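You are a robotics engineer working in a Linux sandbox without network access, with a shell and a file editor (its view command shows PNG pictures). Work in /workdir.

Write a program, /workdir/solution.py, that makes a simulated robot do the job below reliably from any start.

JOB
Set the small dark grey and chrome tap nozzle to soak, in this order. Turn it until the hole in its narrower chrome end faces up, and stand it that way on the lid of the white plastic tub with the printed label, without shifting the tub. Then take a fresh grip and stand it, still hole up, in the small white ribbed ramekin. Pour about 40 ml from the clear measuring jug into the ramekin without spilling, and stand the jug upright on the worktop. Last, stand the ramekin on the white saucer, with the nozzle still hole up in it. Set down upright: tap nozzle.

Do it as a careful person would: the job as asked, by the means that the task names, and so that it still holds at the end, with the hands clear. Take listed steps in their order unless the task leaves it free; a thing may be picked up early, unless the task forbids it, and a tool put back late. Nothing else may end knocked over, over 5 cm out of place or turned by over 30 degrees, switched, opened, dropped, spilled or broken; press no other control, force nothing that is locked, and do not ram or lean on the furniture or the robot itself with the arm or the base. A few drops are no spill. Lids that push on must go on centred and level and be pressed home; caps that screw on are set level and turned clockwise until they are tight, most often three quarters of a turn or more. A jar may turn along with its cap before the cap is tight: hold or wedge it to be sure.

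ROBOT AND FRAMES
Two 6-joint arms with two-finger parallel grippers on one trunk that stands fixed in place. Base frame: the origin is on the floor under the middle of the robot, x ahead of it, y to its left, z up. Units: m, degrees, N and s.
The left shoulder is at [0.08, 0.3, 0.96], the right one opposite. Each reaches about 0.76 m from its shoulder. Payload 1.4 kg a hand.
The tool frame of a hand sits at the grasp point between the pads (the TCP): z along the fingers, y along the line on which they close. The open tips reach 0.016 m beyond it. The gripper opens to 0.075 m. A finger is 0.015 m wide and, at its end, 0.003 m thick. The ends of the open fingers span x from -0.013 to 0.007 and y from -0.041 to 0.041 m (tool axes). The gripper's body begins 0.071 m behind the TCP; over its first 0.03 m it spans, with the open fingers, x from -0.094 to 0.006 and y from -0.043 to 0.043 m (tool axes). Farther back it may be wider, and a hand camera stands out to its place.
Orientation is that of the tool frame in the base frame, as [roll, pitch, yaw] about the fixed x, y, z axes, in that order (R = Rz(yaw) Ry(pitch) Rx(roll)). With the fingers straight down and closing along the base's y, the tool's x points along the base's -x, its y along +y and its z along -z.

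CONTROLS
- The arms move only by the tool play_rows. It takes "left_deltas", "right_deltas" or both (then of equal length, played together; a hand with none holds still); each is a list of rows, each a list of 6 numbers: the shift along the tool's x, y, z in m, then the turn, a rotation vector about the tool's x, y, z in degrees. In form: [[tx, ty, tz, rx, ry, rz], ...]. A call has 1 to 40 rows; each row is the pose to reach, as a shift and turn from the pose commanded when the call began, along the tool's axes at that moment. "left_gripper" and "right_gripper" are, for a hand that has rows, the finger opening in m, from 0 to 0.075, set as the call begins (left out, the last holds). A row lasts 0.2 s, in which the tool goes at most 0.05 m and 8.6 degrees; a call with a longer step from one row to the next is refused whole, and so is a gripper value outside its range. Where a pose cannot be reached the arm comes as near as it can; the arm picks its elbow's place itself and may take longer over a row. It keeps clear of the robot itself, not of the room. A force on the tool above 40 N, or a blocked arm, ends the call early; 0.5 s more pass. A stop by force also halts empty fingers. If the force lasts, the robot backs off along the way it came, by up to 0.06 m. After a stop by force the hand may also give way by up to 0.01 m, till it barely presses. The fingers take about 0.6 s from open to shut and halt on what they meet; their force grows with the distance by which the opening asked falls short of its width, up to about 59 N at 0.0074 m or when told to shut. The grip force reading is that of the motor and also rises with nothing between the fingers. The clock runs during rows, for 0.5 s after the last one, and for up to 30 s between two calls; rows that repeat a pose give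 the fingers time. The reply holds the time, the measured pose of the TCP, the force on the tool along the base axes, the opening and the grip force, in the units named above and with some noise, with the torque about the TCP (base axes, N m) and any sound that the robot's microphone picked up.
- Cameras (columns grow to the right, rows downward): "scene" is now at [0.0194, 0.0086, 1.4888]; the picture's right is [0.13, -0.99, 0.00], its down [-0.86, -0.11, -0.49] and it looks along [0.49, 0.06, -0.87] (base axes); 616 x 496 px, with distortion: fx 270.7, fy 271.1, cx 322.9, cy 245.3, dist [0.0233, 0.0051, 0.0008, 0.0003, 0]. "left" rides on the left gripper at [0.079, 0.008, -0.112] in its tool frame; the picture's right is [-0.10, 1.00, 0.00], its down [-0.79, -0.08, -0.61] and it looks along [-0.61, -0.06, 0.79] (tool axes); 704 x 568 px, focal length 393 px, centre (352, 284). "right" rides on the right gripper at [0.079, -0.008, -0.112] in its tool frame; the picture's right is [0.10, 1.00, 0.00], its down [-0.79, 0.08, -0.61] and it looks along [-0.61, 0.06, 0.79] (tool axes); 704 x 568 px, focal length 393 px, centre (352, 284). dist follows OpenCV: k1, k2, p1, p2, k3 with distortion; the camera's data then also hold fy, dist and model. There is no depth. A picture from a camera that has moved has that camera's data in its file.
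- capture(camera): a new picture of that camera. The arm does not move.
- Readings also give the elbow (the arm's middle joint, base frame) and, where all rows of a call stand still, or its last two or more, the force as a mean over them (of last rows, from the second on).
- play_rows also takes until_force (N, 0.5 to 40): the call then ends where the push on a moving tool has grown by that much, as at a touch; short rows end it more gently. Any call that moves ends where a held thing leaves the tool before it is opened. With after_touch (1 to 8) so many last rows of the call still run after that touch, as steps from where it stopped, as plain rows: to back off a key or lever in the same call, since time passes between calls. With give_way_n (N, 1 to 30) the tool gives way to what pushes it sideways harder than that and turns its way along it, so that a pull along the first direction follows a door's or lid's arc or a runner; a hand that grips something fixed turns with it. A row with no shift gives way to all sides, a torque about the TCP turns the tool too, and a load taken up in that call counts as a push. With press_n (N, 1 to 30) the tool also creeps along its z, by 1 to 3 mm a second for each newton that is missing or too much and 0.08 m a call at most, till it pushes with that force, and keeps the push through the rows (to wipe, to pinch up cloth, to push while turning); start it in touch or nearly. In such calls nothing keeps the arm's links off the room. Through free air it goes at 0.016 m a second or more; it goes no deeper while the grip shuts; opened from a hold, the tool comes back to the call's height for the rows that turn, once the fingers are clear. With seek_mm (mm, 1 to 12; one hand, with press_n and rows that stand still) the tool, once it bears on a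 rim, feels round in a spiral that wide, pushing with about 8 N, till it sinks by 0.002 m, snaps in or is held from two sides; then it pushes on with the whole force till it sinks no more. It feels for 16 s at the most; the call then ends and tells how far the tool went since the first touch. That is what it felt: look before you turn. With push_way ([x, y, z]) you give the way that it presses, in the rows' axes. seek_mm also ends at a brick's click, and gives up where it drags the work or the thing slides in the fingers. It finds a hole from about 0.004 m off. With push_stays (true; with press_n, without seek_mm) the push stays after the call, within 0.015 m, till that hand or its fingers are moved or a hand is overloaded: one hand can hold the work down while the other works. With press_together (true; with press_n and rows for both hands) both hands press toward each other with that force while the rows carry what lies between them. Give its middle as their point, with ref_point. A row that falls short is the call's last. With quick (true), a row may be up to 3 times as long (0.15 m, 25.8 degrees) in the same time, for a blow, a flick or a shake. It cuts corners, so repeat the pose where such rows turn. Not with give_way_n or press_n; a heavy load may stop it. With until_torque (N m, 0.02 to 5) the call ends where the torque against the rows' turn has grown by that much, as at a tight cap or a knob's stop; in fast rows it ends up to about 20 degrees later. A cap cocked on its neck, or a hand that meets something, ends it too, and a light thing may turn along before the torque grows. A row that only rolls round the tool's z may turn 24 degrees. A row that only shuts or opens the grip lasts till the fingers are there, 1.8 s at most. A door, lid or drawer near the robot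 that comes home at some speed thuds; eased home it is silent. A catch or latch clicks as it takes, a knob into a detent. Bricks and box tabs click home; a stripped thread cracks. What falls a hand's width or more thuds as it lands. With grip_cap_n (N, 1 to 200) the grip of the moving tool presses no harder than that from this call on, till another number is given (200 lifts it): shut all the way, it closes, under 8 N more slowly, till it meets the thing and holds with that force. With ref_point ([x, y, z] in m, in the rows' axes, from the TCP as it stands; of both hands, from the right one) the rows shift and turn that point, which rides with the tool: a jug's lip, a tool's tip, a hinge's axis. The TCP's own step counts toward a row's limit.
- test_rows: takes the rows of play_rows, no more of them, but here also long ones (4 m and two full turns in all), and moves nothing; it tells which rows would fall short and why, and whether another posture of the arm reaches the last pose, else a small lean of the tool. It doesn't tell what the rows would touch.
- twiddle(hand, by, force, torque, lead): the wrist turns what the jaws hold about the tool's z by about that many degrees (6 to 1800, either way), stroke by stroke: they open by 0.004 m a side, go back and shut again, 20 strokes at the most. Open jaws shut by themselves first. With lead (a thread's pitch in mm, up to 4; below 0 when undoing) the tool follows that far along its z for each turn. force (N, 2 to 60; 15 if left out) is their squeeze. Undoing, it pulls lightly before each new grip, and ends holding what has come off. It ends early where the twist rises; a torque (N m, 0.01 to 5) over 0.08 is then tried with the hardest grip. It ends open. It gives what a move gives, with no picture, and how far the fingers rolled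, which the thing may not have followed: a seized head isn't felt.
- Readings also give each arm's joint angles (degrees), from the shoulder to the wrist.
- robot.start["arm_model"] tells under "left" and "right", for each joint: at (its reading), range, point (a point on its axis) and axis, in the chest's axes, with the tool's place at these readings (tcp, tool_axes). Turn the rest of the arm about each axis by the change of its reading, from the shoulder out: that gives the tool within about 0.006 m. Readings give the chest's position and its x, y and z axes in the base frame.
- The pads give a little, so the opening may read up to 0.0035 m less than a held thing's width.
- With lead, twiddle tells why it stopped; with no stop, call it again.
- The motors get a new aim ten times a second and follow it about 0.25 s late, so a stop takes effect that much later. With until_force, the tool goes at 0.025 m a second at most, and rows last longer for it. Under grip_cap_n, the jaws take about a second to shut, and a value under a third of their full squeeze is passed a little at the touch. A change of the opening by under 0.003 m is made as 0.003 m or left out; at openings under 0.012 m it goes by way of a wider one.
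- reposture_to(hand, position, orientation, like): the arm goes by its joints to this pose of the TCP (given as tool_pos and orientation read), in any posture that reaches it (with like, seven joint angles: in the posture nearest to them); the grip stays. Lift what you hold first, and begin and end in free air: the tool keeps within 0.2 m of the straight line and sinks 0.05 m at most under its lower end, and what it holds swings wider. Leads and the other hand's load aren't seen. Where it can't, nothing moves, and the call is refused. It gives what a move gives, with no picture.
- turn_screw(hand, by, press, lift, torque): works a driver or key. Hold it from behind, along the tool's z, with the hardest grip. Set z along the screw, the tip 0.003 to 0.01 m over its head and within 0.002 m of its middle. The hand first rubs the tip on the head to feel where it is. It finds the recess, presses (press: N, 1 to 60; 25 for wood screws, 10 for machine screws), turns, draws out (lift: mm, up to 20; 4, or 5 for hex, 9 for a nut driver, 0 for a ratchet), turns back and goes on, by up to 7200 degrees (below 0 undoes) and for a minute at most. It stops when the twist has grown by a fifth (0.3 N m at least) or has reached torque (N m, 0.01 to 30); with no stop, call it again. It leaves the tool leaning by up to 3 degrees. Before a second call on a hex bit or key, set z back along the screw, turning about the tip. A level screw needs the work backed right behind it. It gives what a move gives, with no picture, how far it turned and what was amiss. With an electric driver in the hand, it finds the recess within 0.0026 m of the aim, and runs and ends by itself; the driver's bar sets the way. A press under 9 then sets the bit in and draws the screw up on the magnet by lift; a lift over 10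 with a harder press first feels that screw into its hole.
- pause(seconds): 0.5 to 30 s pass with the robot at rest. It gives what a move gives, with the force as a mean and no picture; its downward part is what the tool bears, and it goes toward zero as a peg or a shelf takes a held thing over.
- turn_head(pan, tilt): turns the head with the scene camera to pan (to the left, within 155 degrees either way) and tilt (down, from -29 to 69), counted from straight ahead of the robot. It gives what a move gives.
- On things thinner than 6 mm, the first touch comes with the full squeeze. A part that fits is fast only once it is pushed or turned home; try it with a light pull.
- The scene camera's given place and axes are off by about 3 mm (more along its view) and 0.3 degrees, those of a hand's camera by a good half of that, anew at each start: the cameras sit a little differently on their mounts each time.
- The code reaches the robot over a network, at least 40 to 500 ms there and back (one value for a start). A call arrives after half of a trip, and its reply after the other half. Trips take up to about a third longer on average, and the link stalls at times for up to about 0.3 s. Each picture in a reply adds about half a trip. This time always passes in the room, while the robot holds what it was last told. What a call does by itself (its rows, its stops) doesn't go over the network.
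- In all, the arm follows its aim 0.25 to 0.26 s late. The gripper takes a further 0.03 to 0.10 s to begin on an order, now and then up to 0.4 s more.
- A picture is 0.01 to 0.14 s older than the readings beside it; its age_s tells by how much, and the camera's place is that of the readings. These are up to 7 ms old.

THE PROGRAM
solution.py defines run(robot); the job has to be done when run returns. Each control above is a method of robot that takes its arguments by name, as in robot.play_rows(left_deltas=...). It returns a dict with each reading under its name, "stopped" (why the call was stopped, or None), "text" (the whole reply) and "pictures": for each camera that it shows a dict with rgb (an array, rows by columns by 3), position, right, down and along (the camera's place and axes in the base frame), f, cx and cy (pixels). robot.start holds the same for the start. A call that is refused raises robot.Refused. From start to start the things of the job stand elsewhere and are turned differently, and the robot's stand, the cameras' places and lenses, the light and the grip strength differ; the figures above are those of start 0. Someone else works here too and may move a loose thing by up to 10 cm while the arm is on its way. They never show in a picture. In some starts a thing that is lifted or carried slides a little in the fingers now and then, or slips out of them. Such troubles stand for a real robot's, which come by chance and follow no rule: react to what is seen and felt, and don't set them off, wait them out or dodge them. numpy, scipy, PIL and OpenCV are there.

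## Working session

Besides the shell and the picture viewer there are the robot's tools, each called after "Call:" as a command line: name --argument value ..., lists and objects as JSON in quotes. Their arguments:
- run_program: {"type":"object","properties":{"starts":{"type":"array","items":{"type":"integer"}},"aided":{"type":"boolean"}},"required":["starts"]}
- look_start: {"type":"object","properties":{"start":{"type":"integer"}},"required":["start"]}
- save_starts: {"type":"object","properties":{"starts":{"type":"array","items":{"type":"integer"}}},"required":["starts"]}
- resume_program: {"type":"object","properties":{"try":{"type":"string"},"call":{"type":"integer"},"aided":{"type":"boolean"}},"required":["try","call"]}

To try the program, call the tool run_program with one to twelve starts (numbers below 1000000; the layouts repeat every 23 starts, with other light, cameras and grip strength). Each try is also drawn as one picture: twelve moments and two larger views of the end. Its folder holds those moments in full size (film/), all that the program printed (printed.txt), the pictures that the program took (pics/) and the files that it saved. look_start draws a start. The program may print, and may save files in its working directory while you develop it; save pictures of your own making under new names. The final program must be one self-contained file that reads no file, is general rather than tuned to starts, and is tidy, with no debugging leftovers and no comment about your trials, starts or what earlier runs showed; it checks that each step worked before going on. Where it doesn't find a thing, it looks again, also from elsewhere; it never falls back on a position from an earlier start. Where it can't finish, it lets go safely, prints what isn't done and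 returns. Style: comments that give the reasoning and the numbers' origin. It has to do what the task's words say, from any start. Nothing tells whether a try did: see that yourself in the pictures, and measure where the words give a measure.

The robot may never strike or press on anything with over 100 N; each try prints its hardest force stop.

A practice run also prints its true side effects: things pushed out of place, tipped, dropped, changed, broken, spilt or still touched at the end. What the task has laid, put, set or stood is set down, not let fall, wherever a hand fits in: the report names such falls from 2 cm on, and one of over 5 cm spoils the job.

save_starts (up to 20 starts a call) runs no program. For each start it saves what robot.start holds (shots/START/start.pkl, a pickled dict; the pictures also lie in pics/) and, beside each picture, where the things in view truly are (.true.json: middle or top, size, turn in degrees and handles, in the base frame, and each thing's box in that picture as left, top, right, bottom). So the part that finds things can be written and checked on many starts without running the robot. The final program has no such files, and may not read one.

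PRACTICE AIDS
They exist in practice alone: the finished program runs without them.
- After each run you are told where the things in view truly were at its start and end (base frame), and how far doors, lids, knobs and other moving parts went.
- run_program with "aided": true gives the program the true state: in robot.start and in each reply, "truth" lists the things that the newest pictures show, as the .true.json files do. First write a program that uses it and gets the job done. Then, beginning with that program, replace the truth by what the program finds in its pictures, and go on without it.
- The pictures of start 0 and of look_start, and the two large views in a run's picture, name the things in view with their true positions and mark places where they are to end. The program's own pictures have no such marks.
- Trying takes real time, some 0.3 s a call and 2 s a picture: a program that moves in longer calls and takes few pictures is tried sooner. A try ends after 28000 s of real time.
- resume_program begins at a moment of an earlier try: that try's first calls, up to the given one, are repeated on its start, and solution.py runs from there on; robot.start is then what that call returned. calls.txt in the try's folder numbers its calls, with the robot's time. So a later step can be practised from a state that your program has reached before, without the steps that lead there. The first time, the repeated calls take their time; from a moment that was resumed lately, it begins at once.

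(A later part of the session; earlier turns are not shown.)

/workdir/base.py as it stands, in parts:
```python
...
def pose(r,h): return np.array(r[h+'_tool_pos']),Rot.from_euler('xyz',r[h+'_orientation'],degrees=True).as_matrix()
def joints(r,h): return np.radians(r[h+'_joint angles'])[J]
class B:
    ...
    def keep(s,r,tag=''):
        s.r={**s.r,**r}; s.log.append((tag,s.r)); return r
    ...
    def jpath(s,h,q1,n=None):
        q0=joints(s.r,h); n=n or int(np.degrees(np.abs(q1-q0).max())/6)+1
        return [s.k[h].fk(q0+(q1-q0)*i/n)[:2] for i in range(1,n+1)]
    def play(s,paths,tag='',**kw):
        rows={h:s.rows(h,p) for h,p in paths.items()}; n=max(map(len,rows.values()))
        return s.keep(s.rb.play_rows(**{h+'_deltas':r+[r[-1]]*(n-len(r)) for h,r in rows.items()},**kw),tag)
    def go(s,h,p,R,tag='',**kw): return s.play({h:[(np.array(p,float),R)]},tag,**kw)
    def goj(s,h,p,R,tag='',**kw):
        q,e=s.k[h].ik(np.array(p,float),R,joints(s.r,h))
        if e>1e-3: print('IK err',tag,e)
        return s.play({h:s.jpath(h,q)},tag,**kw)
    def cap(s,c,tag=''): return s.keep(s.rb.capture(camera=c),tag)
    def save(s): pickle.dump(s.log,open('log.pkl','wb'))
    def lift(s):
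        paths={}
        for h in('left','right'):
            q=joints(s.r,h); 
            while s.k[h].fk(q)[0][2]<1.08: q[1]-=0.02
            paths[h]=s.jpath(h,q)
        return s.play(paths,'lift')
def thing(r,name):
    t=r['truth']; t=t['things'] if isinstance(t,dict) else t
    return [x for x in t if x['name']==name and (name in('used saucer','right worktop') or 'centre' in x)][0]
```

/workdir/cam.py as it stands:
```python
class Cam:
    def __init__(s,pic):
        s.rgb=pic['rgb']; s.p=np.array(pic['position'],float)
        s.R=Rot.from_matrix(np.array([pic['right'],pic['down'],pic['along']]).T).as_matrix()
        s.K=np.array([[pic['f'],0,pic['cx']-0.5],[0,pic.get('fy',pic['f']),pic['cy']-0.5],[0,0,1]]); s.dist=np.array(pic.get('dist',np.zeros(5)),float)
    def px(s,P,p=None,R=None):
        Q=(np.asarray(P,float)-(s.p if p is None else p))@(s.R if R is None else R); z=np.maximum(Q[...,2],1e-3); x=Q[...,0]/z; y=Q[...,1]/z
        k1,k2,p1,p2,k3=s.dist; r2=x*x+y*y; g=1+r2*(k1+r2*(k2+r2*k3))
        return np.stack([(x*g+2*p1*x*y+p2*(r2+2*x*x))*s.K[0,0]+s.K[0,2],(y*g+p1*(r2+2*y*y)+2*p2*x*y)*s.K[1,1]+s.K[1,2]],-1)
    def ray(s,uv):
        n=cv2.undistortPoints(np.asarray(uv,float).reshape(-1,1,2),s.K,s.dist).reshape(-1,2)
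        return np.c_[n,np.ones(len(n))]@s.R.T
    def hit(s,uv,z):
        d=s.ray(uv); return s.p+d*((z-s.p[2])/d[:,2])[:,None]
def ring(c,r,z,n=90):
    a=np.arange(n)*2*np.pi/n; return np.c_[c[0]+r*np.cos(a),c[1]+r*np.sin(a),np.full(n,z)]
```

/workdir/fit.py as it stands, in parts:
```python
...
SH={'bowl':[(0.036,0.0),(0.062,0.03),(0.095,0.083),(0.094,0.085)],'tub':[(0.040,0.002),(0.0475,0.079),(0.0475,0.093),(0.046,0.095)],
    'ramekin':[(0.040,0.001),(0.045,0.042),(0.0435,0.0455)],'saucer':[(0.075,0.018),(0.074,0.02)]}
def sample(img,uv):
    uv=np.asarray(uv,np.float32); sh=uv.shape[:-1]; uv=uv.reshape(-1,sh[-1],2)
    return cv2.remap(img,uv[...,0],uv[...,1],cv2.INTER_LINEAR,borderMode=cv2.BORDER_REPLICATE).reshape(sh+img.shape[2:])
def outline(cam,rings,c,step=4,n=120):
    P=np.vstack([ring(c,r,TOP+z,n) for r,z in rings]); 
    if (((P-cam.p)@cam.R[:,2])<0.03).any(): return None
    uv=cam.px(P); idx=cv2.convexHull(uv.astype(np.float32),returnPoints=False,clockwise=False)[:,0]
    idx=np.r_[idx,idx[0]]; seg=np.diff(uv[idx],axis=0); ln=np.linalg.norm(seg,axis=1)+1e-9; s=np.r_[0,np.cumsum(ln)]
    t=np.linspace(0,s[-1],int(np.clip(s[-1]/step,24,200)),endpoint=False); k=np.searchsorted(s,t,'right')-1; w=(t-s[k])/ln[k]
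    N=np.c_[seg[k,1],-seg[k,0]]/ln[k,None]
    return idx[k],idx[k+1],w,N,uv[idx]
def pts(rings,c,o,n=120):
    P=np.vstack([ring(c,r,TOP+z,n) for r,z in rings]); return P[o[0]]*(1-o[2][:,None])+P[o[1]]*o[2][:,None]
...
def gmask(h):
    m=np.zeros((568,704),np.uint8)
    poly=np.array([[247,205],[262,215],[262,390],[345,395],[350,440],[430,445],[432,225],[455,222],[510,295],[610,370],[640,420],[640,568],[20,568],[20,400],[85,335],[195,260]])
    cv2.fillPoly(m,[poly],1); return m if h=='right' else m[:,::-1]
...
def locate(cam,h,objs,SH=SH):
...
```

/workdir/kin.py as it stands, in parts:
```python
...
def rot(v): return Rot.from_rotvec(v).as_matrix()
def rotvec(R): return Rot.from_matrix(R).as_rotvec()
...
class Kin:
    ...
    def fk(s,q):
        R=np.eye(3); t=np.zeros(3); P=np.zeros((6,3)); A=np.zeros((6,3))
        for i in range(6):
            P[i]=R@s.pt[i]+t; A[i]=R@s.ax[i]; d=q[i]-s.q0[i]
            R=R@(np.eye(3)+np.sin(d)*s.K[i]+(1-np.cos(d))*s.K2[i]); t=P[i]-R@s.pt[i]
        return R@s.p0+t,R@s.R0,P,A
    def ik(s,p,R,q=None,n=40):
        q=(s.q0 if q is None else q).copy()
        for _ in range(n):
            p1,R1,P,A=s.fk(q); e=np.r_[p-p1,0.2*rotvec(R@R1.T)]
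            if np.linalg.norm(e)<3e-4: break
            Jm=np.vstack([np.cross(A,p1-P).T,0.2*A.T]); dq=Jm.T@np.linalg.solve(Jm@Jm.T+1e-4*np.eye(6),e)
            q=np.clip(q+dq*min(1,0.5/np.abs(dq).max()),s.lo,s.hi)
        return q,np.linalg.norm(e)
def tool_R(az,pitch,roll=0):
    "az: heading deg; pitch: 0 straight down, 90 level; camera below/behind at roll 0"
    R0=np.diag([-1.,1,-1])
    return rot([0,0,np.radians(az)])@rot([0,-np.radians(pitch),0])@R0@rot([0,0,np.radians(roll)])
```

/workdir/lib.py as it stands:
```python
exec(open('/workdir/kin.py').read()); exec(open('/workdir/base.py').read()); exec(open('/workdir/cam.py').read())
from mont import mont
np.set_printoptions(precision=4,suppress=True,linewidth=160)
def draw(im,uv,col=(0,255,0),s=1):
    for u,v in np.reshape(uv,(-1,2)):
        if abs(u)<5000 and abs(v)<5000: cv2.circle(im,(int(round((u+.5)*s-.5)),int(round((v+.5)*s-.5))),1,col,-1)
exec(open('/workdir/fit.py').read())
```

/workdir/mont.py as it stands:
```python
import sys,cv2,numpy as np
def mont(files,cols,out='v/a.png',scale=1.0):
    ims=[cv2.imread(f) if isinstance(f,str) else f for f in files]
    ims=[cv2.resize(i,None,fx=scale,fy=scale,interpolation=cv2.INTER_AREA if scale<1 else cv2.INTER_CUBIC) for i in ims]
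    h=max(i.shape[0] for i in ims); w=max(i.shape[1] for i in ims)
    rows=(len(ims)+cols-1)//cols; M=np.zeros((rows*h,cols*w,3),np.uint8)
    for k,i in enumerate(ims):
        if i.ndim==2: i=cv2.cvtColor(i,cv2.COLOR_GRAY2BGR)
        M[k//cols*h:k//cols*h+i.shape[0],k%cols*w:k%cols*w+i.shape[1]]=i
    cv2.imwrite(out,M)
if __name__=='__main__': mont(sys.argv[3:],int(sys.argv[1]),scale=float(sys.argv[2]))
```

View /workdir/v/a.png

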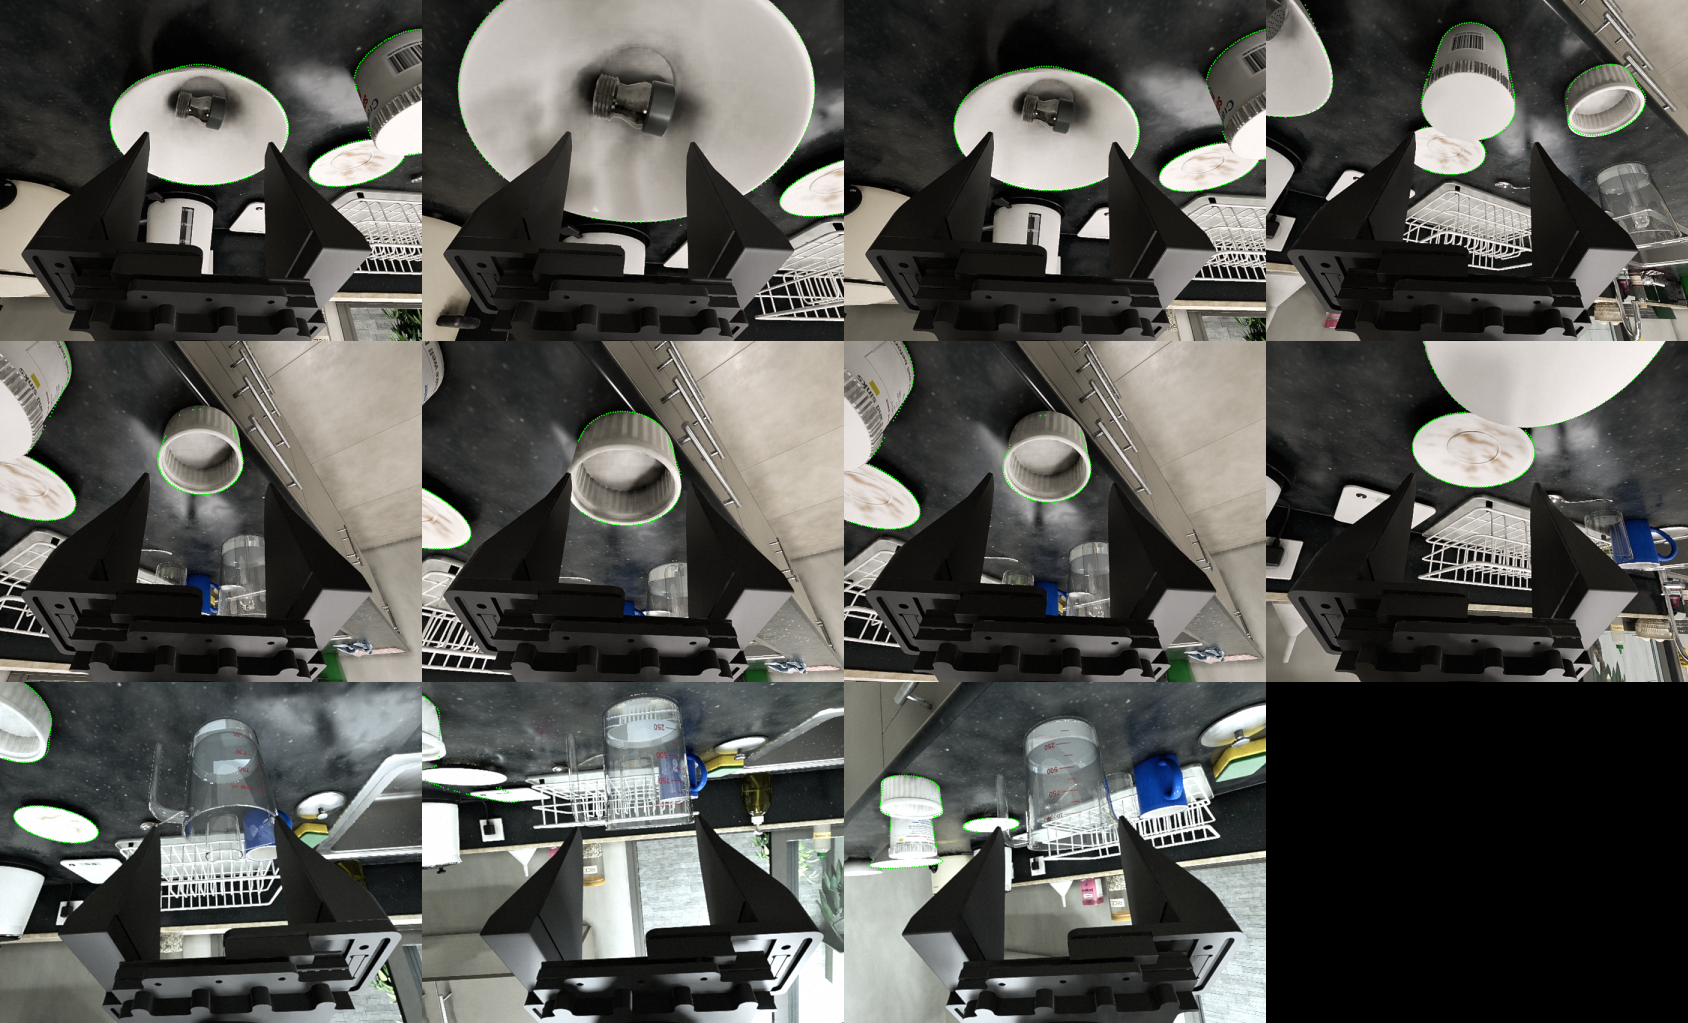

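```bash
cd /workdir; cat > e2.py <<'E'
def run(robot):
    b=B(robot); T=robot.start; rng=np.random.default_rng(1)
    r=b.lift()
    def park(hs):
        paths={}
        for h in hs:
            sg=1 if h=='left' else -1
            q,e=b.k[h].ik(np.array([0.2,sg*0.5,1.1]),tool_R(sg*55,30),joints(b.r,h)); paths[h]=b.jpath(h,q)
        b.play(paths,'park')
    park(['left','right'])
    b.keep(robot.turn_head(pan=0,tilt=52),'head'); b.cap('scene','scene')
    jug=np.array(thing(T,'measuring jug')['centre']); ram=np.array(thing(T,'ramekin')['centre']); tub=np.array(thing(T,'tub lid')['centre']); sau=np.array(thing(T,'used saucer')['top'])
    mid=(ram+tub+sau)/3
    for h in('right','left'):
        k=b.k[h]; n=0; b.cap(h,'park')
        for tr in range(3000):
            q=np.array([rng.uniform(0,1.0),rng.uniform(-.4,.9),rng.uniform(.5,2.2),rng.uniform(-.5,1.5),rng.uniform(.7,2.4),rng.uniform(-1.9,1.9)])
            p,R,P,A=k.fk(q); cam=p+R@[.079,0,-.112]; d=R.T@(mid-cam); dist=np.linalg.norm(d)
            if not(1.05<p[2] and cam[2]>1.07 and .22<dist<.42 and d@[-.4,0,.917]/dist>.975 and (mid-cam)[2]/dist<-.55): continue
            path=b.jpath(h,q)
            if min(min(a[2],(a+c@[.1,0,-.112])[2]) for a,c in path)<1.04: continue
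            b.play({h:path},'mv'); b.cap(h,'view'); n+=1
            if n>=11: break
        else:
            print('few',n)
        if h=='right':
            b.goj(h,[0.45,-0.15,1.06],tool_R(20,40))
            for d in ([0,0,-.002],[0,0,-.002],[0,0,-.002],[0,0,.002],[0,0,.002],[0,0,.002],[0,0,.004],[0,.002,0],[0,.002,0],[0,.002,0],[0,-.004,0],[0,-.004,0],[.004,0,0],[.004,0,0],[-.004,0,0],[-.004,0,0]):
                p,R=pose(b.r,h); b.go(h,p+d,R); p1,R1=pose(b.r,h); print(d,np.round((p1-p)*1e3,1),np.round(np.degrees(rotvec(R1@R.T)),2),b.r[h+'_force'])
        park([h])
    b.save()
E
sed -i 's/for tr in range(3000)/for tr in range(60000)/' e2.py; cat kin.py base.py e2.py > solution.py
```

```text
(no output)
```

Call:
run_program --starts '[0,1,7]' --aided true

```text
start 0: the program ran to its end; ended at 129 s after 69 calls; force stops 0; side effects: none; picture: runs/005_start0/film.png
truly, at the start (base frame, m): tap nozzle middle [0.555, -0.302, 0.876], turned 159.0 degrees; tub lid middle [0.483, -0.085, 0.936], turned 131.0 degrees; ramekin top [0.42, 0.084, 0.858], turned -98.0 degrees; measuring jug middle [0.507, 0.323, 0.922], turned -115.0 degrees; ramekin middle [0.42, 0.084, 0.873], turned -98.0 degrees; right worktop top [0.72, -0.15, 0.85], turned -90.0 degrees; used saucer top [0.662, -0.02, 0.856], turned -91.0 degrees; noodle bowl middle [0.55, -0.3, 0.892], turned -90.0 degrees; scouring paste tub middle [0.483, -0.085, 0.896], turned 131.0 degrees; top drawer middle [0.674, 0.25, 0.734], slid to 0.0 (shut 0.0, open 0.575); teaspoon middle [0.685, 0.205, 0.857], turned -68.0 degrees; tumbler middle [0.715, 0.325, 0.896], turned -90.0 degrees; mug middle [0.695, 0.42, 0.897], turned 145.0 degrees; left food cupboard door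 middle [0.429, -0.251, 0.486], turned to 0.0 degrees (shut 0.0, open 108.0)
truly, at the end (base frame, m): tap nozzle middle [0.555, -0.302, 0.876], turned 159.0 degrees; tub lid middle [0.483, -0.085, 0.936], turned 131.0 degrees; ramekin top [0.42, 0.084, 0.858], turned -98.0 degrees; measuring jug middle [0.507, 0.323, 0.922], turned -115.0 degrees; ramekin middle [0.42, 0.084, 0.873], turned -98.0 degrees; right worktop top [0.72, -0.15, 0.85], turned -90.0 degrees; used saucer top [0.662, -0.02, 0.856], turned -91.0 degrees; rice bowl middle [0.52, -0.71, 0.884], turned -90.0 degrees
truly, parts that move: top drawer slides from 0 (shut) to 575 (open) mm: 0 at the start, 0 to 0 on the way, 0 at the end; left food cupboard door turns from 0 (shut) to 108 (open) degrees: 0 at the start, 0 to 0 on the way, 0 at the end; kettle lid turns from 0 (shut) to 82 (open) degrees: -0 at the start, -0 to -0 on the way, -0 at the end; kettle switch turns from 0 (shut) to 14 (open) degrees: 0 at the start, 0 to 0 on the way, 0 at the end
[0, 0, -0.002] [ 0.5 -0.2  0.3] [ 0.18 -0.04 -0.27] [-2.1, -0.4, -0.1]
[0, 0, -0.002] [0.4 0.5 0.2] [ 0.11 -0.07  0.07] [1.4, -0.1, 2.1]
[0, 0, -0.002] [-0.5 -0.3 -3.4] [-0.1   0.28 -0.1 ] [1.1, 1.4, 1.6]
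[0, 0, 0.002] [ 0.1 -0.1  0. ] [0. 0. 0.] [-1.0, 0.0, -0.4]
[0, 0, 0.002] [-0.3  0.2  0.2] [0. 0. 0.] [-2.6, -0.8, -3.0]
[0, 0, 0.002] [0.5 0.2 2.6] [ 0.07 -0.19  0.  ] [-2.4, -1.6, -3.1]
[0, 0, 0.004] [0.6 0.1 4.5] [ 0.  -0.   0.1] [-3.9, -0.7, -2.6]
[0, 0.002, 0] [0.2 0.9 0.6] [0. 0. 0.] [-3.9, -1.6, -3.4]
[0, 0.002, 0] [-0.4  1.3  0.3] [0.07 0.03 0.06] [-4.1, -2.0, -2.4]
[0, 0.002, 0] [ 0.2  2.3 -1.4] [0.04 0.12 0.16] [-4.9, -3.4, -3.9]
[0, -0.004, 0] [ 0.5 -1.6  0.2] [-0.   0.  -0.2] [-1.6, -1.0, -2.5]
[0, -0.004, 0] [ 1.1 -3.3  0.2] [ 0.07  0.03 -0.24] [0.6, 0.9, 0.2]
[0.004, 0, 0] [ 1.9 -1.3  0.8] [ 0.03 -0.09 -0.1 ] [-4.9, -0.7, -3.3]
[0.004, 0, 0] [ 3.6 -0.5 -0.4] [0. 0. 0.] [-6.1, -1.8, -4.4]
[-0.004, 0, 0] [-0.4  0.9  0.3] [0.  0.  0.1] [1.0, 0.3, 0.7]
[-0.004, 0, 0] [-2.8 -0.3 -3.6] [-0.17  0.47  0.1 ] [4.3, 1.3, 3.0]

start 1: the program ran to its end; ended at 136 s after 69 calls; force stops 0; side effects: none; picture: runs/005_start1/film.png
truly, at the start (base frame, m): tap nozzle middle [0.555, -0.302, 0.876], turned 159.0 degrees; tub lid middle [0.541, -0.116, 0.936], turned -11.0 degrees; ramekin top [0.525, 0.018, 0.858], turned 83.0 degrees; measuring jug middle [0.458, 0.299, 0.922], turned -83.0 degrees; ramekin middle [0.525, 0.018, 0.873], turned 83.0 degrees; right worktop top [0.72, -0.15, 0.85], turned -90.0 degrees; used saucer top [0.68, 0.0, 0.856], turned -90.0 degrees; noodle bowl middle [0.55, -0.3, 0.892], turned -90.0 degrees; scouring paste tub middle [0.541, -0.116, 0.896], turned -11.0 degrees; teaspoon middle [0.685, 0.205, 0.857], turned -68.0 degrees; top drawer middle [0.674, 0.25, 0.734], slid to 0.0 (shut 0.0, open 0.575); left food cupboard door middle [0.429, -0.251, 0.486], turned to 0.0 degrees (shut 0.0, open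 108.0); tumbler middle [0.715, 0.325, 0.896], turned -90.0 degrees; mug middle [0.695, 0.42, 0.897], turned 145.0 degrees
truly, at the end (base frame, m): tap nozzle middle [0.555, -0.302, 0.876], turned 159.0 degrees; tub lid middle [0.541, -0.116, 0.936], turned -11.0 degrees; ramekin top [0.525, 0.018, 0.858], turned 83.0 degrees; measuring jug middle [0.458, 0.299, 0.922], turned -83.0 degrees; ramekin middle [0.525, 0.018, 0.873], turned 83.0 degrees; right worktop top [0.72, -0.15, 0.85], turned -90.0 degrees; used saucer top [0.68, 0.0, 0.856], turned -90.0 degrees; rice bowl middle [0.52, -0.71, 0.884], turned -90.0 degrees; noodle bowl middle [0.55, -0.3, 0.892], turned -90.0 degrees
truly, parts that move: top drawer slides from 0 (shut) to 575 (open) mm: 0 at the start, 0 to 0 on the way, 0 at the end; left food cupboard door turns from 0 (shut) to 108 (open) degrees: 0 at the start, 0 to 0 on the way, 0 at the end; kitchen scale tare button slides from 0 (shut) to 2 (open) mm: -0 at the start, -0 to -0 on the way, -0 at the end; kettle switch turns from 0 (shut) to 14 (open) degrees: 0 at the start, 0 to 0 on the way, 0 at the end; kettle lid turns from 0 (shut) to 82 (open) degrees: -0 at the start, -0 to -0 on the way, -0 at the end
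[0, 0, -0.002] [-0.6 -0.2 -2.2] [0. 0. 0.] [4.7, 1.4, 2.1]
[0, 0, -0.002] [ 0.5 -0.5 -1.2] [-0.   0.  -0.1] [7.5, 3.1, 4.7]
[0, 0, -0.002] [-0.8  0.5 -2.5] [-0.04  0.09  0.  ] [4.2, 0.8, 2.3]
[0, 0, 0.002] [ 0.2 -0.3  0. ] [0.07 0.03 0.06] [1.3, 0.0, -0.1]
[0, 0, 0.002] [-0.3  0.3  0.2] [0. 0. 0.] [0.3, -1.2, -1.0]
[0, 0, 0.002] [0.3 0.4 4.1] [ 0.11 -0.28  0.  ] [-0.9, -1.9, -4.5]
[0, 0, 0.004] [ 0.  -0.3  4.4] [ 0.04 -0.09  0.  ] [-1.1, -1.5, -2.7]
[0, 0.002, 0] [0.4 1.3 2.7] [ 0.11 -0.28 -0.  ] [-1.7, -2.4, -1.7]
[0, 0.002, 0] [-0.6  2.1  0.1] [ 0.04 -0.09  0.1 ] [-2.7, -1.9, -2.6]
[0, 0.002, 0] [-0.7  1.6  0.2] [0. 0. 0.] [-2.3, -1.5, -2.1]
[0, -0.004, 0] [ 0.6 -1.5  0.2] [ 0.  -0.  -0.2] [0.5, 0.6, -0.1]
[0, -0.004, 0] [ 1. -3.  0.] [-0.07 -0.03 -0.06] [1.3, 1.6, 0.7]
[0.004, 0, 0] [ 1.8 -1.5  1.6] [-0.   -0.21 -0.16] [-6.8, -2.6, -5.3]
[0.004, 0, 0] [ 4.6  0.7 -0.4] [ 0.14 -0.16  0.06] [-5.4, -0.7, -3.2]
[-0.004, 0, 0] [-0.5  0.2  0. ] [-0.11  0.07 -0.06] [2.8, 1.1, 2.9]
[-0.004, 0, 0] [-4.   0.4 -2.3] [-0.18  0.47  0.2 ] [5.9, 1.0, 2.6]

start 7: the program ran to its end; ended at 121 s after 69 calls; force stops 0; side effects: none; picture: runs/005_start7/film.png
truly, at the start (base frame, m): tap nozzle middle [0.555, -0.402, 0.876], turned 159.0 degrees; tub lid middle [0.485, -0.18, 0.936], turned 73.0 degrees; ramekin top [0.452, -0.045, 0.858], turned -160.0 degrees; measuring jug middle [0.482, 0.192, 0.922], turned -25.0 degrees; ramekin middle [0.452, -0.045, 0.873], turned -160.0 degrees; right worktop top [0.72, -0.25, 0.85], turned -90.0 degrees; used saucer top [0.732, -0.176, 0.856], turned -37.0 degrees; noodle bowl middle [0.55, -0.4, 0.892], turned -90.0 degrees; rice bowl middle [0.52, -0.81, 0.884], turned -90.0 degrees; mug middle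 [0.695, 0.32, 0.897], turned 145.0 degrees; sink plug middle [0.688, 0.433, 0.865], turned -90.0 degrees; tumbler middle [0.715, 0.225, 0.896], turned -90.0 degrees; top drawer middle [0.674, 0.15, 0.734], slid to 0.0 (shut 0.0, open 0.575); teaspoon middle [0.685, 0.105, 0.857], turned -68.0 degrees; scouring paste tub middle [0.485, -0.18, 0.896], turned 73.0 degrees
truly, at the end (base frame, m): tap nozzle middle [0.555, -0.402, 0.876], turned 159.0 degrees; tub lid middle [0.485, -0.18, 0.936], turned 73.0 degrees; ramekin top [0.452, -0.045, 0.858], turned -160.0 degrees; measuring jug middle [0.482, 0.192, 0.922], turned -25.0 degrees; ramekin middle [0.452, -0.045, 0.873], turned -160.0 degrees; right worktop top [0.72, -0.25, 0.85], turned -90.0 degrees; used saucer top [0.732, -0.176, 0.856], turned -37.0 degrees; noodle bowl middle [0.55, -0.4, 0.892], turned -90.0 degrees
truly, parts that move: top drawer slides from 0 (shut) to 575 (open) mm: 0 at the start, 0 to 0 on the way, 0 at the end; kitchen scale tare button slides from 0 (shut) to 2 (open) mm: -0 at the start, -0 to -0 on the way, -0 at the end; kettle switch turns from 0 (shut) to 14 (open) degrees: 0 at the start, 0 to 0 on the way, 0 at the end; kettle lid turns from 0 (shut) to 82 (open) degrees: -0 at the start, -0 to -0 on the way, -0 at the end
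[0, 0, -0.002] [ 0.5  0.  -0.5] [ 0.03 -0.09 -0.  ] [4.0, 0.8, 2.7]
[0, 0, -0.002] [-0.6  0.1 -1.9] [-0.03  0.09  0.  ] [3.5, 0.4, 2.5]
[0, 0, -0.002] [-0.1 -0.6 -2.3] [-0.  -0.  -0.1] [3.4, 0.9, 2.1]
[0, 0, 0.002] [-0.2  0.3  0.5] [0. 0. 0.] [2.0, 0.4, 0.6]
[0, 0, 0.002] [-0.2 -0.3 -0.1] [0. 0. 0.] [-1.1, 0.2, -3.2]
[0, 0, 0.002] [ 0.  -0.1  2.2] [ 0.03 -0.09 -0.  ] [-1.4, 0.2, -2.3]
[0, 0, 0.004] [-0.1  0.   5.9] [ 0.07 -0.19  0.  ] [-1.1, -1.8, -5.0]
[0, 0.002, 0] [0.1 0.6 1.8] [ 0.07 -0.19 -0.  ] [-1.4, -2.5, -2.7]
[0, 0.002, 0] [-0.5  3.   1.4] [ 0.07 -0.19  0.1 ] [-3.1, -1.9, -2.0]
[0, 0.002, 0] [-0.6  1.2  0.1] [0. 0. 0.] [-2.0, -1.6, -2.1]
[0, -0.004, 0] [ 0.6 -1.8  0.2] [ 0.   0.  -0.2] [2.3, 1.4, 0.8]
[0, -0.004, 0] [ 1.3 -3.6 -0.1] [ 0.  -0.  -0.3] [1.4, 1.9, 1.1]
[0.004, 0, 0] [ 1.5 -1.9  0.4] [-0.04 -0.12 -0.16] [-6.9, -1.1, -5.6]
[0.004, 0, 0] [3.6 0.3 1.1] [ 0.07 -0.19 -0.  ] [-5.5, -0.9, -4.2]
[-0.004, 0, 0] [-0.5  0.1  0. ] [-0.03  0.09 -0.  ] [1.0, 0.5, 0.8]
[-0.004, 0, 0] [-2.1  0.3 -1.7] [-0.1   0.28  0.1 ] [4.8, 0.7, 2.7]
```

```bash
cd /workdir; ls runs
```

```text
003_start0
004_start0
005_start0
005_start1
005_start7
```

```bash
cd /workdir; cat >> fit.py <<'E'
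def coarse(cam,h,objs,tcp,span=7,SH=SH):
    g=cv2.GaussianBlur(np.log(cam.rgb.astype(np.float32).mean(2)+20),(0,0),3); P=[];N=[]
    O={k:outline(cam,SH[k],c,step=10) for k,c in objs.items()}; O={k:o for k,o in O.items() if o}
    for k,o in O.items():
        X=pts(SH[k],objs[k],o); uv=cam.px(X); ok=(np.abs(uv-[352,284])<[400,330]).all(1)
        for k2,o2 in O.items():
            if k2!=k: ok&=np.array([cv2.pointPolygonTest(o2[4].astype(np.float32),(float(u),float(v)),False)<0 for u,v in uv])
        P.append(X[ok]);N.append(o[3][ok])
    P=np.vstack(P);N=np.vstack(N); gx,gy=cv2.Sobel(g,-1,1,0)/8,cv2.Sobel(g,-1,0,1)/8
    m=1-cv2.dilate(gmask(h),np.ones((9,9),np.uint8)); m[0]=m[-1]=0;m[:,0]=m[:,-1]=0; G=np.dstack([gx*m,gy*m])
    a=np.radians(np.arange(-span,span+.1,1.)); W=np.stack(np.meshgrid(a,a,a),-1).reshape(-1,3); Rs=Rot.from_rotvec(W).as_matrix()
    Q=np.einsum('nj,wjk->wnk',P-tcp,Rs)+tcp
    s=np.clip(-(sample(G,np.clip(cam.px(Q),-9,2000))*N).sum(2),-.06,.06).sum(1)*np.exp(-.5*(W**2).sum(1)/np.radians(12)**2)
    R=Rs[s.argmax()]; cam.p=tcp+R@(cam.p-tcp); cam.R=R@cam.R
def truth_objs(r):
    o={}
    for t in r['truth']:
        n={'noodle bowl':'bowl','tub lid':'tub','ramekin':'ramekin','used saucer':'saucer'}.get(t['name'])
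        if n: o[n]=(t.get('centre') or t['top'])[:2]
    return o
E
cat > t2.py <<'E'
from lib import *
D=[]
for st in (0,1,7):
    L=pickle.load(open(f'runs/005_start{st}/log.pkl','rb')); objs=truth_objs(L[0][1]); assert len(objs)==4
    for tag,r in L:
        if tag!='view': continue
        for n,p in r['pictures'].items():
            c=Cam(p); tp,tR=pose(r,n); coarse(c,n,objs,tp); res=locate(c,n,objs)
            D.append((st,n,r,c,objs))
# joint refinement of profiles
import copy
free=[(k,i,j) for k in SH for i in range(len(SH[k])) for j in (0,1)]
S0=copy.deepcopy(SH); x=np.zeros(len(free))
def mk(x):
    S={k:np.array(v) for k,v in S0.items()}
    for (k,i,j),v in zip(free,x): S[k][i,j]+=v
    return S
for it in range(4):
    S=mk(x); H=np.eye(len(x))/0.002**2*20; g=H@x; meds=[]
    for st,n,r,c,objs in D:
        _,ob,med,sd=locate(c,n,objs,S); meds.append(med)
        N=np.vstack([o[3] for k,o,e,b in ob]); E=np.vstack([e for k,o,e,b in ob])
        def f(y):
            S=mk(x+y[6:]); P=np.vstack([pts(S[k],objs[k],o) for k,o,e,b in ob]); return ((c.px(P,c.p+y[:3],rot(y[3:6])@c.R)-E)*N).sum(1)
        f0=f(np.zeros(6+len(x))); Jm=np.array([(f(1e-5*e)-f0)/1e-5 for e in np.eye(6+len(x))]).T; w=1/(1+(f0/0.8)**2)
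        A=Jm.T@(Jm*w[:,None]); bb=Jm.T@(w*f0); M=A[6:,:6]@np.linalg.inv(A[:6,:6]); H+=A[6:,6:]-M@A[:6,6:]; g+=bb[6:]-M@bb[:6]
    x-=np.linalg.solve(H,g); print(np.mean(meds))
S=mk(x); print({k:np.round(v,4).tolist() for k,v in S.items()})
out=[]
for st,n,r,c,objs in D:
    _,ob,med,sd=locate(c,n,objs,S); c0=Cam(r['pictures'][n]); tp,tR=pose(r,n); dR=c.R@c0.R.T; w=rotvec(dR); dt=c.p+dR@(tp-c0.p)-tp
    print(st,n[0],np.round(np.degrees(joints(r,n))).astype(int),'dTCP',np.round(dt*1e3).astype(int),'tool',np.round(np.degrees(tR.T@w),1),'%.2f'%med,'%.1f %.2f'%(sd[:3].max()*1e3,np.degrees(sd[3:].max())))
    out.append((st,n,joints(r,n),dt,w,sd,r[n+'_force'],med))
pickle.dump(out,open('cal.pkl','wb'))
E
time python3 t2.py
```

```text
0.38667599508272227
0.25542319293552534
0.17437981505457506
0.16919655341151318
{'bowl': [[0.0349, -0.0004], [0.0603, 0.0318], [0.0949, 0.083], [0.0945, 0.0845]], 'tub': [[0.0411, 0.0007], [0.0473, 0.0797], [0.0479, 0.0924], [0.0468, 0.0941]], 'ramekin': [[0.0429, 0.0009], [0.0452, 0.0438], [0.0449, 0.0453]], 'saucer': [[0.0752, 0.0183], [0.0747, 0.0195]]}
0 r [ 31  37  33  81  97 -76] dTCP [-3  0 -1] tool [-0.2 -0.9 -0.5] 0.20 1.0 0.18
0 r [14 21 59 72 62 36] dTCP [-3  0  2] tool [-1.2  0.2 -1. ] 0.24 0.7 0.11
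0 r [ 15  -3 106  35  50  73] dTCP [-4 -2  2] tool [-0.8  0.6 -1. ] 0.13 1.0 0.14
0 r [ 44 -11 105  39  96  94] dTCP [-5  0  0] tool [-0.3  0.7 -1.1] 0.13 1.1 0.15
0 r [ 44  -1  83  64 105  31] dTCP [-6  3 -1] tool [-1.1  0.2 -0.9] 0.20 0.8 0.09
0 r [ 55  16  72  67 114 -13] dTCP [-5  1 -4] tool [-0.8 -0.  -0.7] 0.17 0.7 0.11
0 r [ 45  12  78  54 108  40] dTCP [-5  3 -2] tool [-0.9  0.5 -1.2] 0.22 0.7 0.09
0 r [20 13 65 78 71 64] dTCP [-3  1  2] tool [-1.1  0.5 -1. ] 0.11 1.1 0.15
0 r [ 19  -8 102  53  76 -99] dTCP [-4 -1  1] tool [ 0.3 -0.8 -0.9] 0.16 0.6 0.10
0 r [ 47  19  68  64 121 -52] dTCP [-4  1 -3] tool [-0.6 -0.5 -0.8] 0.13 0.6 0.11
0 r [ 38  -1 101  46 103 -84] dTCP [-5  1 -1] tool [-0.1 -0.9 -1. ] 0.18 0.5 0.09
0 l [14 44 40 76 55 70] dTCP [-8 -4  6] tool [ 2.6 -1.6  1.3] 0.16 0.6 0.12
0 l [15 22 61 71 64  9] dTCP [-8 -5  7] tool [-0.1 -3.2  0.8] 0.16 0.8 0.08
0 l [ 3 28 64 76 54 76] dTCP [-5 -4  6] tool [ 2.9 -1.3  1.6] 0.20 0.8 0.15
0 l [16 19 65 76 57 28] dTCP [-8 -6  6] tool [ 0.9 -2.9  1.1] 0.20 0.5 0.09
0 l [ 4 21 56 86 58 72] dTCP [-6 -4  7] tool [ 3.  -1.4  1.5] 0.15 1.1 0.18
0 l [ 14  -8 107  42  62  84] dTCP [-8 -3 13] tool [ 3.1 -0.8  1.1] 0.11 0.8 0.14
0 l [ 14  34  43  81  55 -64] dTCP [-10  -2   4] tool [-2.8 -0.6  1.3] 0.20 0.7 0.09
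0 l [ 18   0 100  45  68  58] dTCP [-8 -5 11] tool [ 2.6 -2.1  0.7] 0.17 0.4 0.08
0 l [ 19  36  40  84  65 -42] dTCP [-9 -3  3] tool [-2.5 -1.9  0.7] 0.21 0.8 0.11
0 l [30 12 76 70 77 16] dTCP [-9 -9  5] tool [ 0.5 -3.5  0.1] 0.20 0.6 0.10
0 l [ 26  13  80  46  75 107] dTCP [-10  -7  14] tool [3.3 0.6 0.6] 0.17 1.0 0.15
1 r [25 39 40 71 80 77] dTCP [  1  -8 -14] tool [ 3.7  0.6 -0.3] 0.17 0.8 0.14
1 r [ 31  38  34  81  96 -76] dTCP [  3  -7 -12] tool [-3.7  1.  -1.1] 0.22 0.5 0.11
1 r [ 20  34  36  83  84 -16] dTCP [  0  -4 -11] tool [-1.   3.8 -0.7] 0.19 0.5 0.10
1 r [14 18 61 71 62 37] dTCP [  2  -2 -11] tool [2.1 2.7 0.7] 0.17 1.0 0.15
1 r [ 21  35  38  83  88 101] dTCP [  0  -6 -14] tool [ 3.5 -0.7 -0.7] 0.13 0.6 0.10
1 r [ 17  13  69  64  80 -77] dTCP [  2  -1 -13] tool [-3.7  0.9 -0.3] 0.18 1.0 0.16
1 r [ 17  13  88  34  77 -97] dTCP [  3  -1 -17] tool [-3.8 -0.3 -0. ] 0.21 0.7 0.14
1 r [ 14   3  87  51  76 -99] dTCP [  2   1 -15] tool [-3.7 -0.3 -0.2] 0.20 0.9 0.11
1 r [ 44  10  79  53 107  40] dTCP [  6 -11 -13] tool [ 2.4  2.9 -2.1] 0.15 0.8 0.10
1 r [12 24 68 55 59 15] dTCP [  2  -3 -11] tool [0.8 3.3 1. ] 0.19 0.5 0.10
1 r [  18   29   56   62   84 -104] dTCP [  2  -3 -13] tool [-3.8 -0.6 -0.4] 0.18 0.6 0.11
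1 l [ 21   9  82  46  81 -37] dTCP [ 1  3 -5] tool [ 0.7  1.2 -0.6] 0.15 0.9 0.11
1 l [ 47  29  54  62 123 -57] dTCP [ 3  2 -7] tool [1.1 0.6 0.6] 0.19 0.8 0.12
1 l [ 47  21  66  65 122 -52] dTCP [ 2  2 -6] tool [1.  0.5 0.6] 0.20 1.0 0.13
1 l [ 37  -2 101  46 102 -84] dTCP [ 1  1 -7] tool [1.2 0.  0.1] 0.13 1.1 0.15
1 l [32  2 89 47 94 62] dTCP [ 1  4 -6] tool [-1.1  0.9  0.1] 0.14 0.8 0.10
1 l [14 43 41 74 55 70] dTCP [ 1  3 -4] tool [-0.9  0.5 -0.9] 0.21 0.8 0.15
1 l [14 23 58 73 64  9] dTCP [ 2  3 -4] tool [-0.2  1.  -1. ] 0.17 1.0 0.11
1 l [ 54  34  45  74 114 -20] dTCP [ 3  4 -6] tool [0.6 1.4 0.4] 0.19 0.8 0.09
1 l [ 14  36  41  82  56 -65] dTCP [ 0  1 -3] tool [ 0.8  0.5 -1. ] 0.21 0.7 0.10
1 l [18 -1 99 46 68 58] dTCP [ 2  4 -4] tool [-1.   0.7 -0.8] 0.17 0.8 0.10
1 l [20 25 64 59 54 86] dTCP [ 3  5 -5] tool [-0.9 -0.1 -1. ] 0.24 0.8 0.12
7 r [ 41  18  69  77 123 -60] dTCP [ 0 -3 -5] tool [-0.3  0.8  1.3] 0.15 0.6 0.11
7 r [ 24   0  91  54 103  20] dTCP [ 0  0 -5] tool [0.4 0.7 1.2] 0.20 0.5 0.06
7 r [  1 -15 112  46  58  54] dTCP [ 1  1 -5] tool [0.6 0.3 2. ] 0.13 0.9 0.12
7 r [  32   37   43   85  120 -102] dTCP [ 1 -5 -5] tool [-0.6  0.1  1.6] 0.23 0.8 0.14
7 r [   7   19   61   76   72 -100] dTCP [-1 -1 -6] tool [-0.9  0.3  1.8] 0.18 0.8 0.16
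7 r [ 21  34  38  85  88 101] dTCP [ 2 -3 -5] tool [ 0.5 -0.5  1.8] 0.20 0.7 0.14
7 r [ 4  4 78 71 77 50] dTCP [ 1  0 -5] tool [0.6 0.3 1.8] 0.15 0.7 0.11
7 r [ 37 -22 115  40 117 -61] dTCP [ 1 -2 -6] tool [-0.3  0.8  1.2] 0.10 0.8 0.13
7 r [ 45 -23 118  39 121 -57] dTCP [ 1 -3 -6] tool [-0.3  0.9  1.1] 0.12 0.7 0.11
7 r [ 43   6  91  66 125 -60] dTCP [ 0 -2 -5] tool [-0.2  0.7  1.2] 0.18 0.6 0.10
7 r [  6  17  57  81  73 -25] dTCP [-1  1 -4] tool [0.1 1.  1.8] 0.15 0.5 0.07
7 l [47 21 74 39 94 49] dTCP [ 0  1 -5] tool [-0.9  0.3  2.8] 0.20 0.4 0.06
7 l [ 54  20  70  56 103 101] dTCP [-2  0 -6] tool [-0.6 -0.4  2.9] 0.12 0.6 0.08
7 l [ 54  34  42  76 113 -20] dTCP [-1 -3 -3] tool [-0.1  0.5  2.9] 0.14 0.6 0.07
7 l [ 34  26  63  53  73 -76] dTCP [-2 -4 -2] tool [0.5 0.3 2.6] 0.17 0.5 0.08
7 l [20 26 62 60 53 85] dTCP [-3 -2 -3] tool [-0.4 -0.2  2.5] 0.13 0.6 0.10
7 l [22 14 90 29 53 86] dTCP [-1  0 -4] tool [-0.5 -0.3  2.4] 0.14 0.5 0.07
7 l [42 12 94 20 82 98] dTCP [-1  0 -6] tool [-0.7 -0.4  2.9] 0.12 0.5 0.07
7 l [23 34 58 48 51 72] dTCP [-2 -2 -4] tool [-0.6 -0.1  2.4] 0.14 0.4 0.06
7 l [21 46 28 84 48  8] dTCP [ 0 -2 -2] tool [-0.4  0.2  2.4] 0.16 0.6 0.11
7 l [ 27  32  43  69  69 -88] dTCP [-1 -2 -2] tool [0.4 0.4 2.3] 0.15 0.8 0.09
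7 l [40 41 34 71 73 95] dTCP [ 0  0 -6] tool [-0.5 -0.5  2.5] 0.11 0.5 0.10
real	1m41.928s
user	1m36.052s
sys	0m6.215s
```

```bash
cd /workdir; cat > t3.py <<'E'
from lib import *
out=pickle.load(open('cal.pkl','rb'))
def grav(k,q):
    p,R,P,A=k.fk(q); ms=[(1,(P[1]+P[2])/2,1.4),(2,(P[2]+P[3])/2,1.0),(3,(P[3]+P[4])/2,.45),(4,P[5],.4),(5,p+R@[-.04,0,-.09],.7)]
    return np.array([sum(A[j]@np.cross(c-P[j],[0,0,-9.8*m]) for i,c,m in ms if i>=j) for j in range(6)])
for model in ('off','off+cam','off+cam+grav','off+cam+grav+base'):
  print(model)
  for st in (0,1,7):
    s=pickle.load(open(f'shots/{st}/start.pkl','rb'))
    for h in('right','left'):
        k=Kin(s,h); A_=[];b=[]
        for a in out:
            if a[0]!=st or a[1]!=h: continue
            p,R,P,A=k.fk(a[2]); Jm=np.vstack([np.cross(A,p-P).T,A.T]); Z=np.zeros((3,3))
            cols=[Jm*np.radians(2)]
            if 'cam' in model: cols.append(np.block([[R*.002,Z],[Z,R*np.radians(.2)]]))
            if 'grav' in model: cols.append(Jm*grav(k,a[2])*np.array([.003,.003,.003,.01,.01,.01]))
            if 'base' in model: cols.append(np.block([[np.eye(3)*.002,np.cross(np.eye(3),p-P[0]).T*.005],[Z,np.eye(3)*.005]]))
            W=np.r_[[1/.0007]*3,[1/np.radians(.12)]*3]; A_.append(np.hstack(cols)*W[:,None]); b.append(np.r_[a[3],a[4]]*W)
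        A_=np.vstack(A_);b=np.concatenate(b); x=np.linalg.solve(A_.T@A_+np.eye(A_.shape[1]),A_.T@b); res=(b-A_@x).reshape(-1,6)/W
        print(st,h[0],np.round(res[:,:3].std(0)*1e3,1),np.round(np.degrees(res[:,3:].std(0)),2),np.round(x[:6]*2,1),np.round(x[6:],1))
E
python3 t3.py
```

```text
off
0 r [1.2 1.9 1.6] [0.19 0.22 0.2 ] [ 0.  -0.8  1.  -0.5 -1.  -0.9] []
0 l [2.3 3.2 5.6] [0.21 0.22 0.15] [ 1.1 -4.1  4.4 -4.2  1.   1.7] []
1 r [1.3 3.  2.1] [0.1  0.14 0.16] [-0.6  3.  -2.8  3.7 -0.2 -1.4] []
1 l [0.7 1.3 1. ] [0.12 0.08 0.18] [-0.5  0.9 -0.5  0.9 -0.3 -0.2] []
7 r [0.6 1.4 0.3] [0.14 0.13 0.14] [-0.2  0.3  0.7 -0.2  0.3  1.5] []
7 l [1.2 1.4 1.4] [0.16 0.12 0.11] [ 0.3  0.3 -0.   0.2  0.4 -2.5] []
off+cam
0 r [0.7 0.8 1.2] [0.18 0.1  0.17] [-0.  -0.4  1.4 -1.2 -0.9 -0.9] [ 0.5  0.9 -2.3 -1.1 -0.  -0.1]
0 l [2.1 2.9 4.6] [0.16 0.16 0.21] [ 0.8 -3.8  4.5 -4.2  0.9  1.3] [ 2.  -1.5 -0.2  1.1 -0.6  0.1]
1 r [1.2 1.9 2.2] [0.15 0.12 0.13] [-0.7  2.4 -2.8  4.2 -0.2 -1.5] [-0.9 -0.2  2.5 -0.5  0.4 -0.1]
1 l [0.6 0.9 0.7] [0.12 0.07 0.17] [-0.6  0.6 -0.3  1.  -0.4 -0.2] [-0.7  0.1  0.5 -0.5  0.1 -0. ]
7 r [0.4 0.8 0.4] [0.13 0.11 0.13] [-0.2  0.1  0.4  0.2  0.3  1.5] [-0.1  0.2  1.4 -0.   0.7  0.1]
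7 l [0.7 1.  1.2] [0.13 0.12 0.12] [ 0.3  0.   0.4  0.1  0.4 -2.5] [-0.6 -0.6  0.4 -0.2 -0.4  0.2]
off+cam+grav
0 r [0.8 0.9 0.9] [0.17 0.09 0.17] [-0.  -0.8  1.  -1.3 -0.8 -0.9] [ 0.5  0.9 -2.1 -1.1 -0.1 -0.1  0.   0.3  0.4  0.3 -0.2  0.6]
0 l [2.4 3.1 2.2] [0.22 0.32 0.11] [ 0.4 -6.3  7.  -4.4  0.2  1. ] [ 1.5 -1.5  2.6 -0.  -0.3  0.1  0.   1.2 -2.8  2.2  2.5 -0. ]
1 r [1.3 1.7 1.1] [0.19 0.17 0.14] [-0.7  3.2 -4.4  4.1 -0.2 -1.5] [-0.9 -0.3  2.6 -0.   0.4 -0.   0.  -0.5  1.3  0.6 -0.9  0. ]
1 l [0.6 0.9 0.6] [0.08 0.09 0.14] [-0.6  0.7 -0.1  0.9 -0.4 -0.2] [-0.7  0.2  0.8 -0.6  0.5 -0.   0.  -0.1 -0.3  0.3  0.9 -0.2]
7 r [0.4 0.7 0.3] [0.12 0.1  0.12] [-0.2 -0.   0.2 -0.   0.3  1.5] [-0.2  0.2  1.5 -0.1  0.5  0.1  0.   0.   0.2  0.6 -0.3 -0.1]
7 l [0.7 1.  1.2] [0.11 0.12 0.11] [ 0.3  0.3  0.2 -0.2  0.4 -2.5] [-0.5 -0.6  0.4 -0.1 -0.3  0.2  0.  -0.1  0.1  0.6  0.1  0.4]
off+cam+grav+base
0 r [0.4 0.5 0.4] [0.08 0.06 0.15] [-0.4  0.2 -0.4 -0.6 -1.4 -1. ] [ 0.3  0.6 -1.3 -1.1  0.  -0.1  0.   0.2  0.5  0.4  0.4  0.3 -1.2 -0.2 -1.2 -0.4 -2.1 -0. ]
0 l [0.7 0.7 0.4] [0.06 0.09 0.12] [ 0.1 -0.5 -0.5 -2.6  0.   1.1] [ 1.  -0.9 -0.6  0.3  0.2  0.   0.   0.3 -0.7  1.   0.6  0.  -7.4  0.4 -2.6  1.5 -1.7 -0. ]
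1 r [0.4 0.9 0.5] [0.11 0.09 0.12] [-0.3  0.3 -0.2  3.3 -0.1 -1.1] [-0.7 -0.3  2.5 -0.3  0.2 -0.   0.  -0.1  0.1  0.3 -0.5  0.3  4.3 -0.4  0.4 -1.   0.9 -0. ]
1 l [0.5 0.9 0.4] [0.04 0.05 0.14] [-0.4  0.4  0.6  0.8 -0.5  0. ] [-0.7  0.2  0.5 -0.4  0.5 -0.   0.   0.  -0.5  0.5  1.2 -0.   1.5  0.4 -0.4  0.3 -1.1  0. ]
7 r [0.4 0.7 0.2] [0.12 0.08 0.12] [-0.1 -0.2  0.4  0.1  0.3  1.6] [-0.3  0.2  1.3 -0.2  0.5  0.1  0.   0.1 -0.   0.7 -0.  -0.1  0.9 -0.2 -0.6 -0.1 -0.5 -0. ]
7 l [0.7 0.8 0.3] [0.05 0.05 0.11] [-0.1  0.1  0.1 -0.1 -0.2 -2.5] [-0.6 -0.5  0.4 -0.  -0.2  0.2  0.   0.1  0.2  0.4  0.3  0.2 -0.3 -0.6  0.1  1.2 -1.6  0. ]
```

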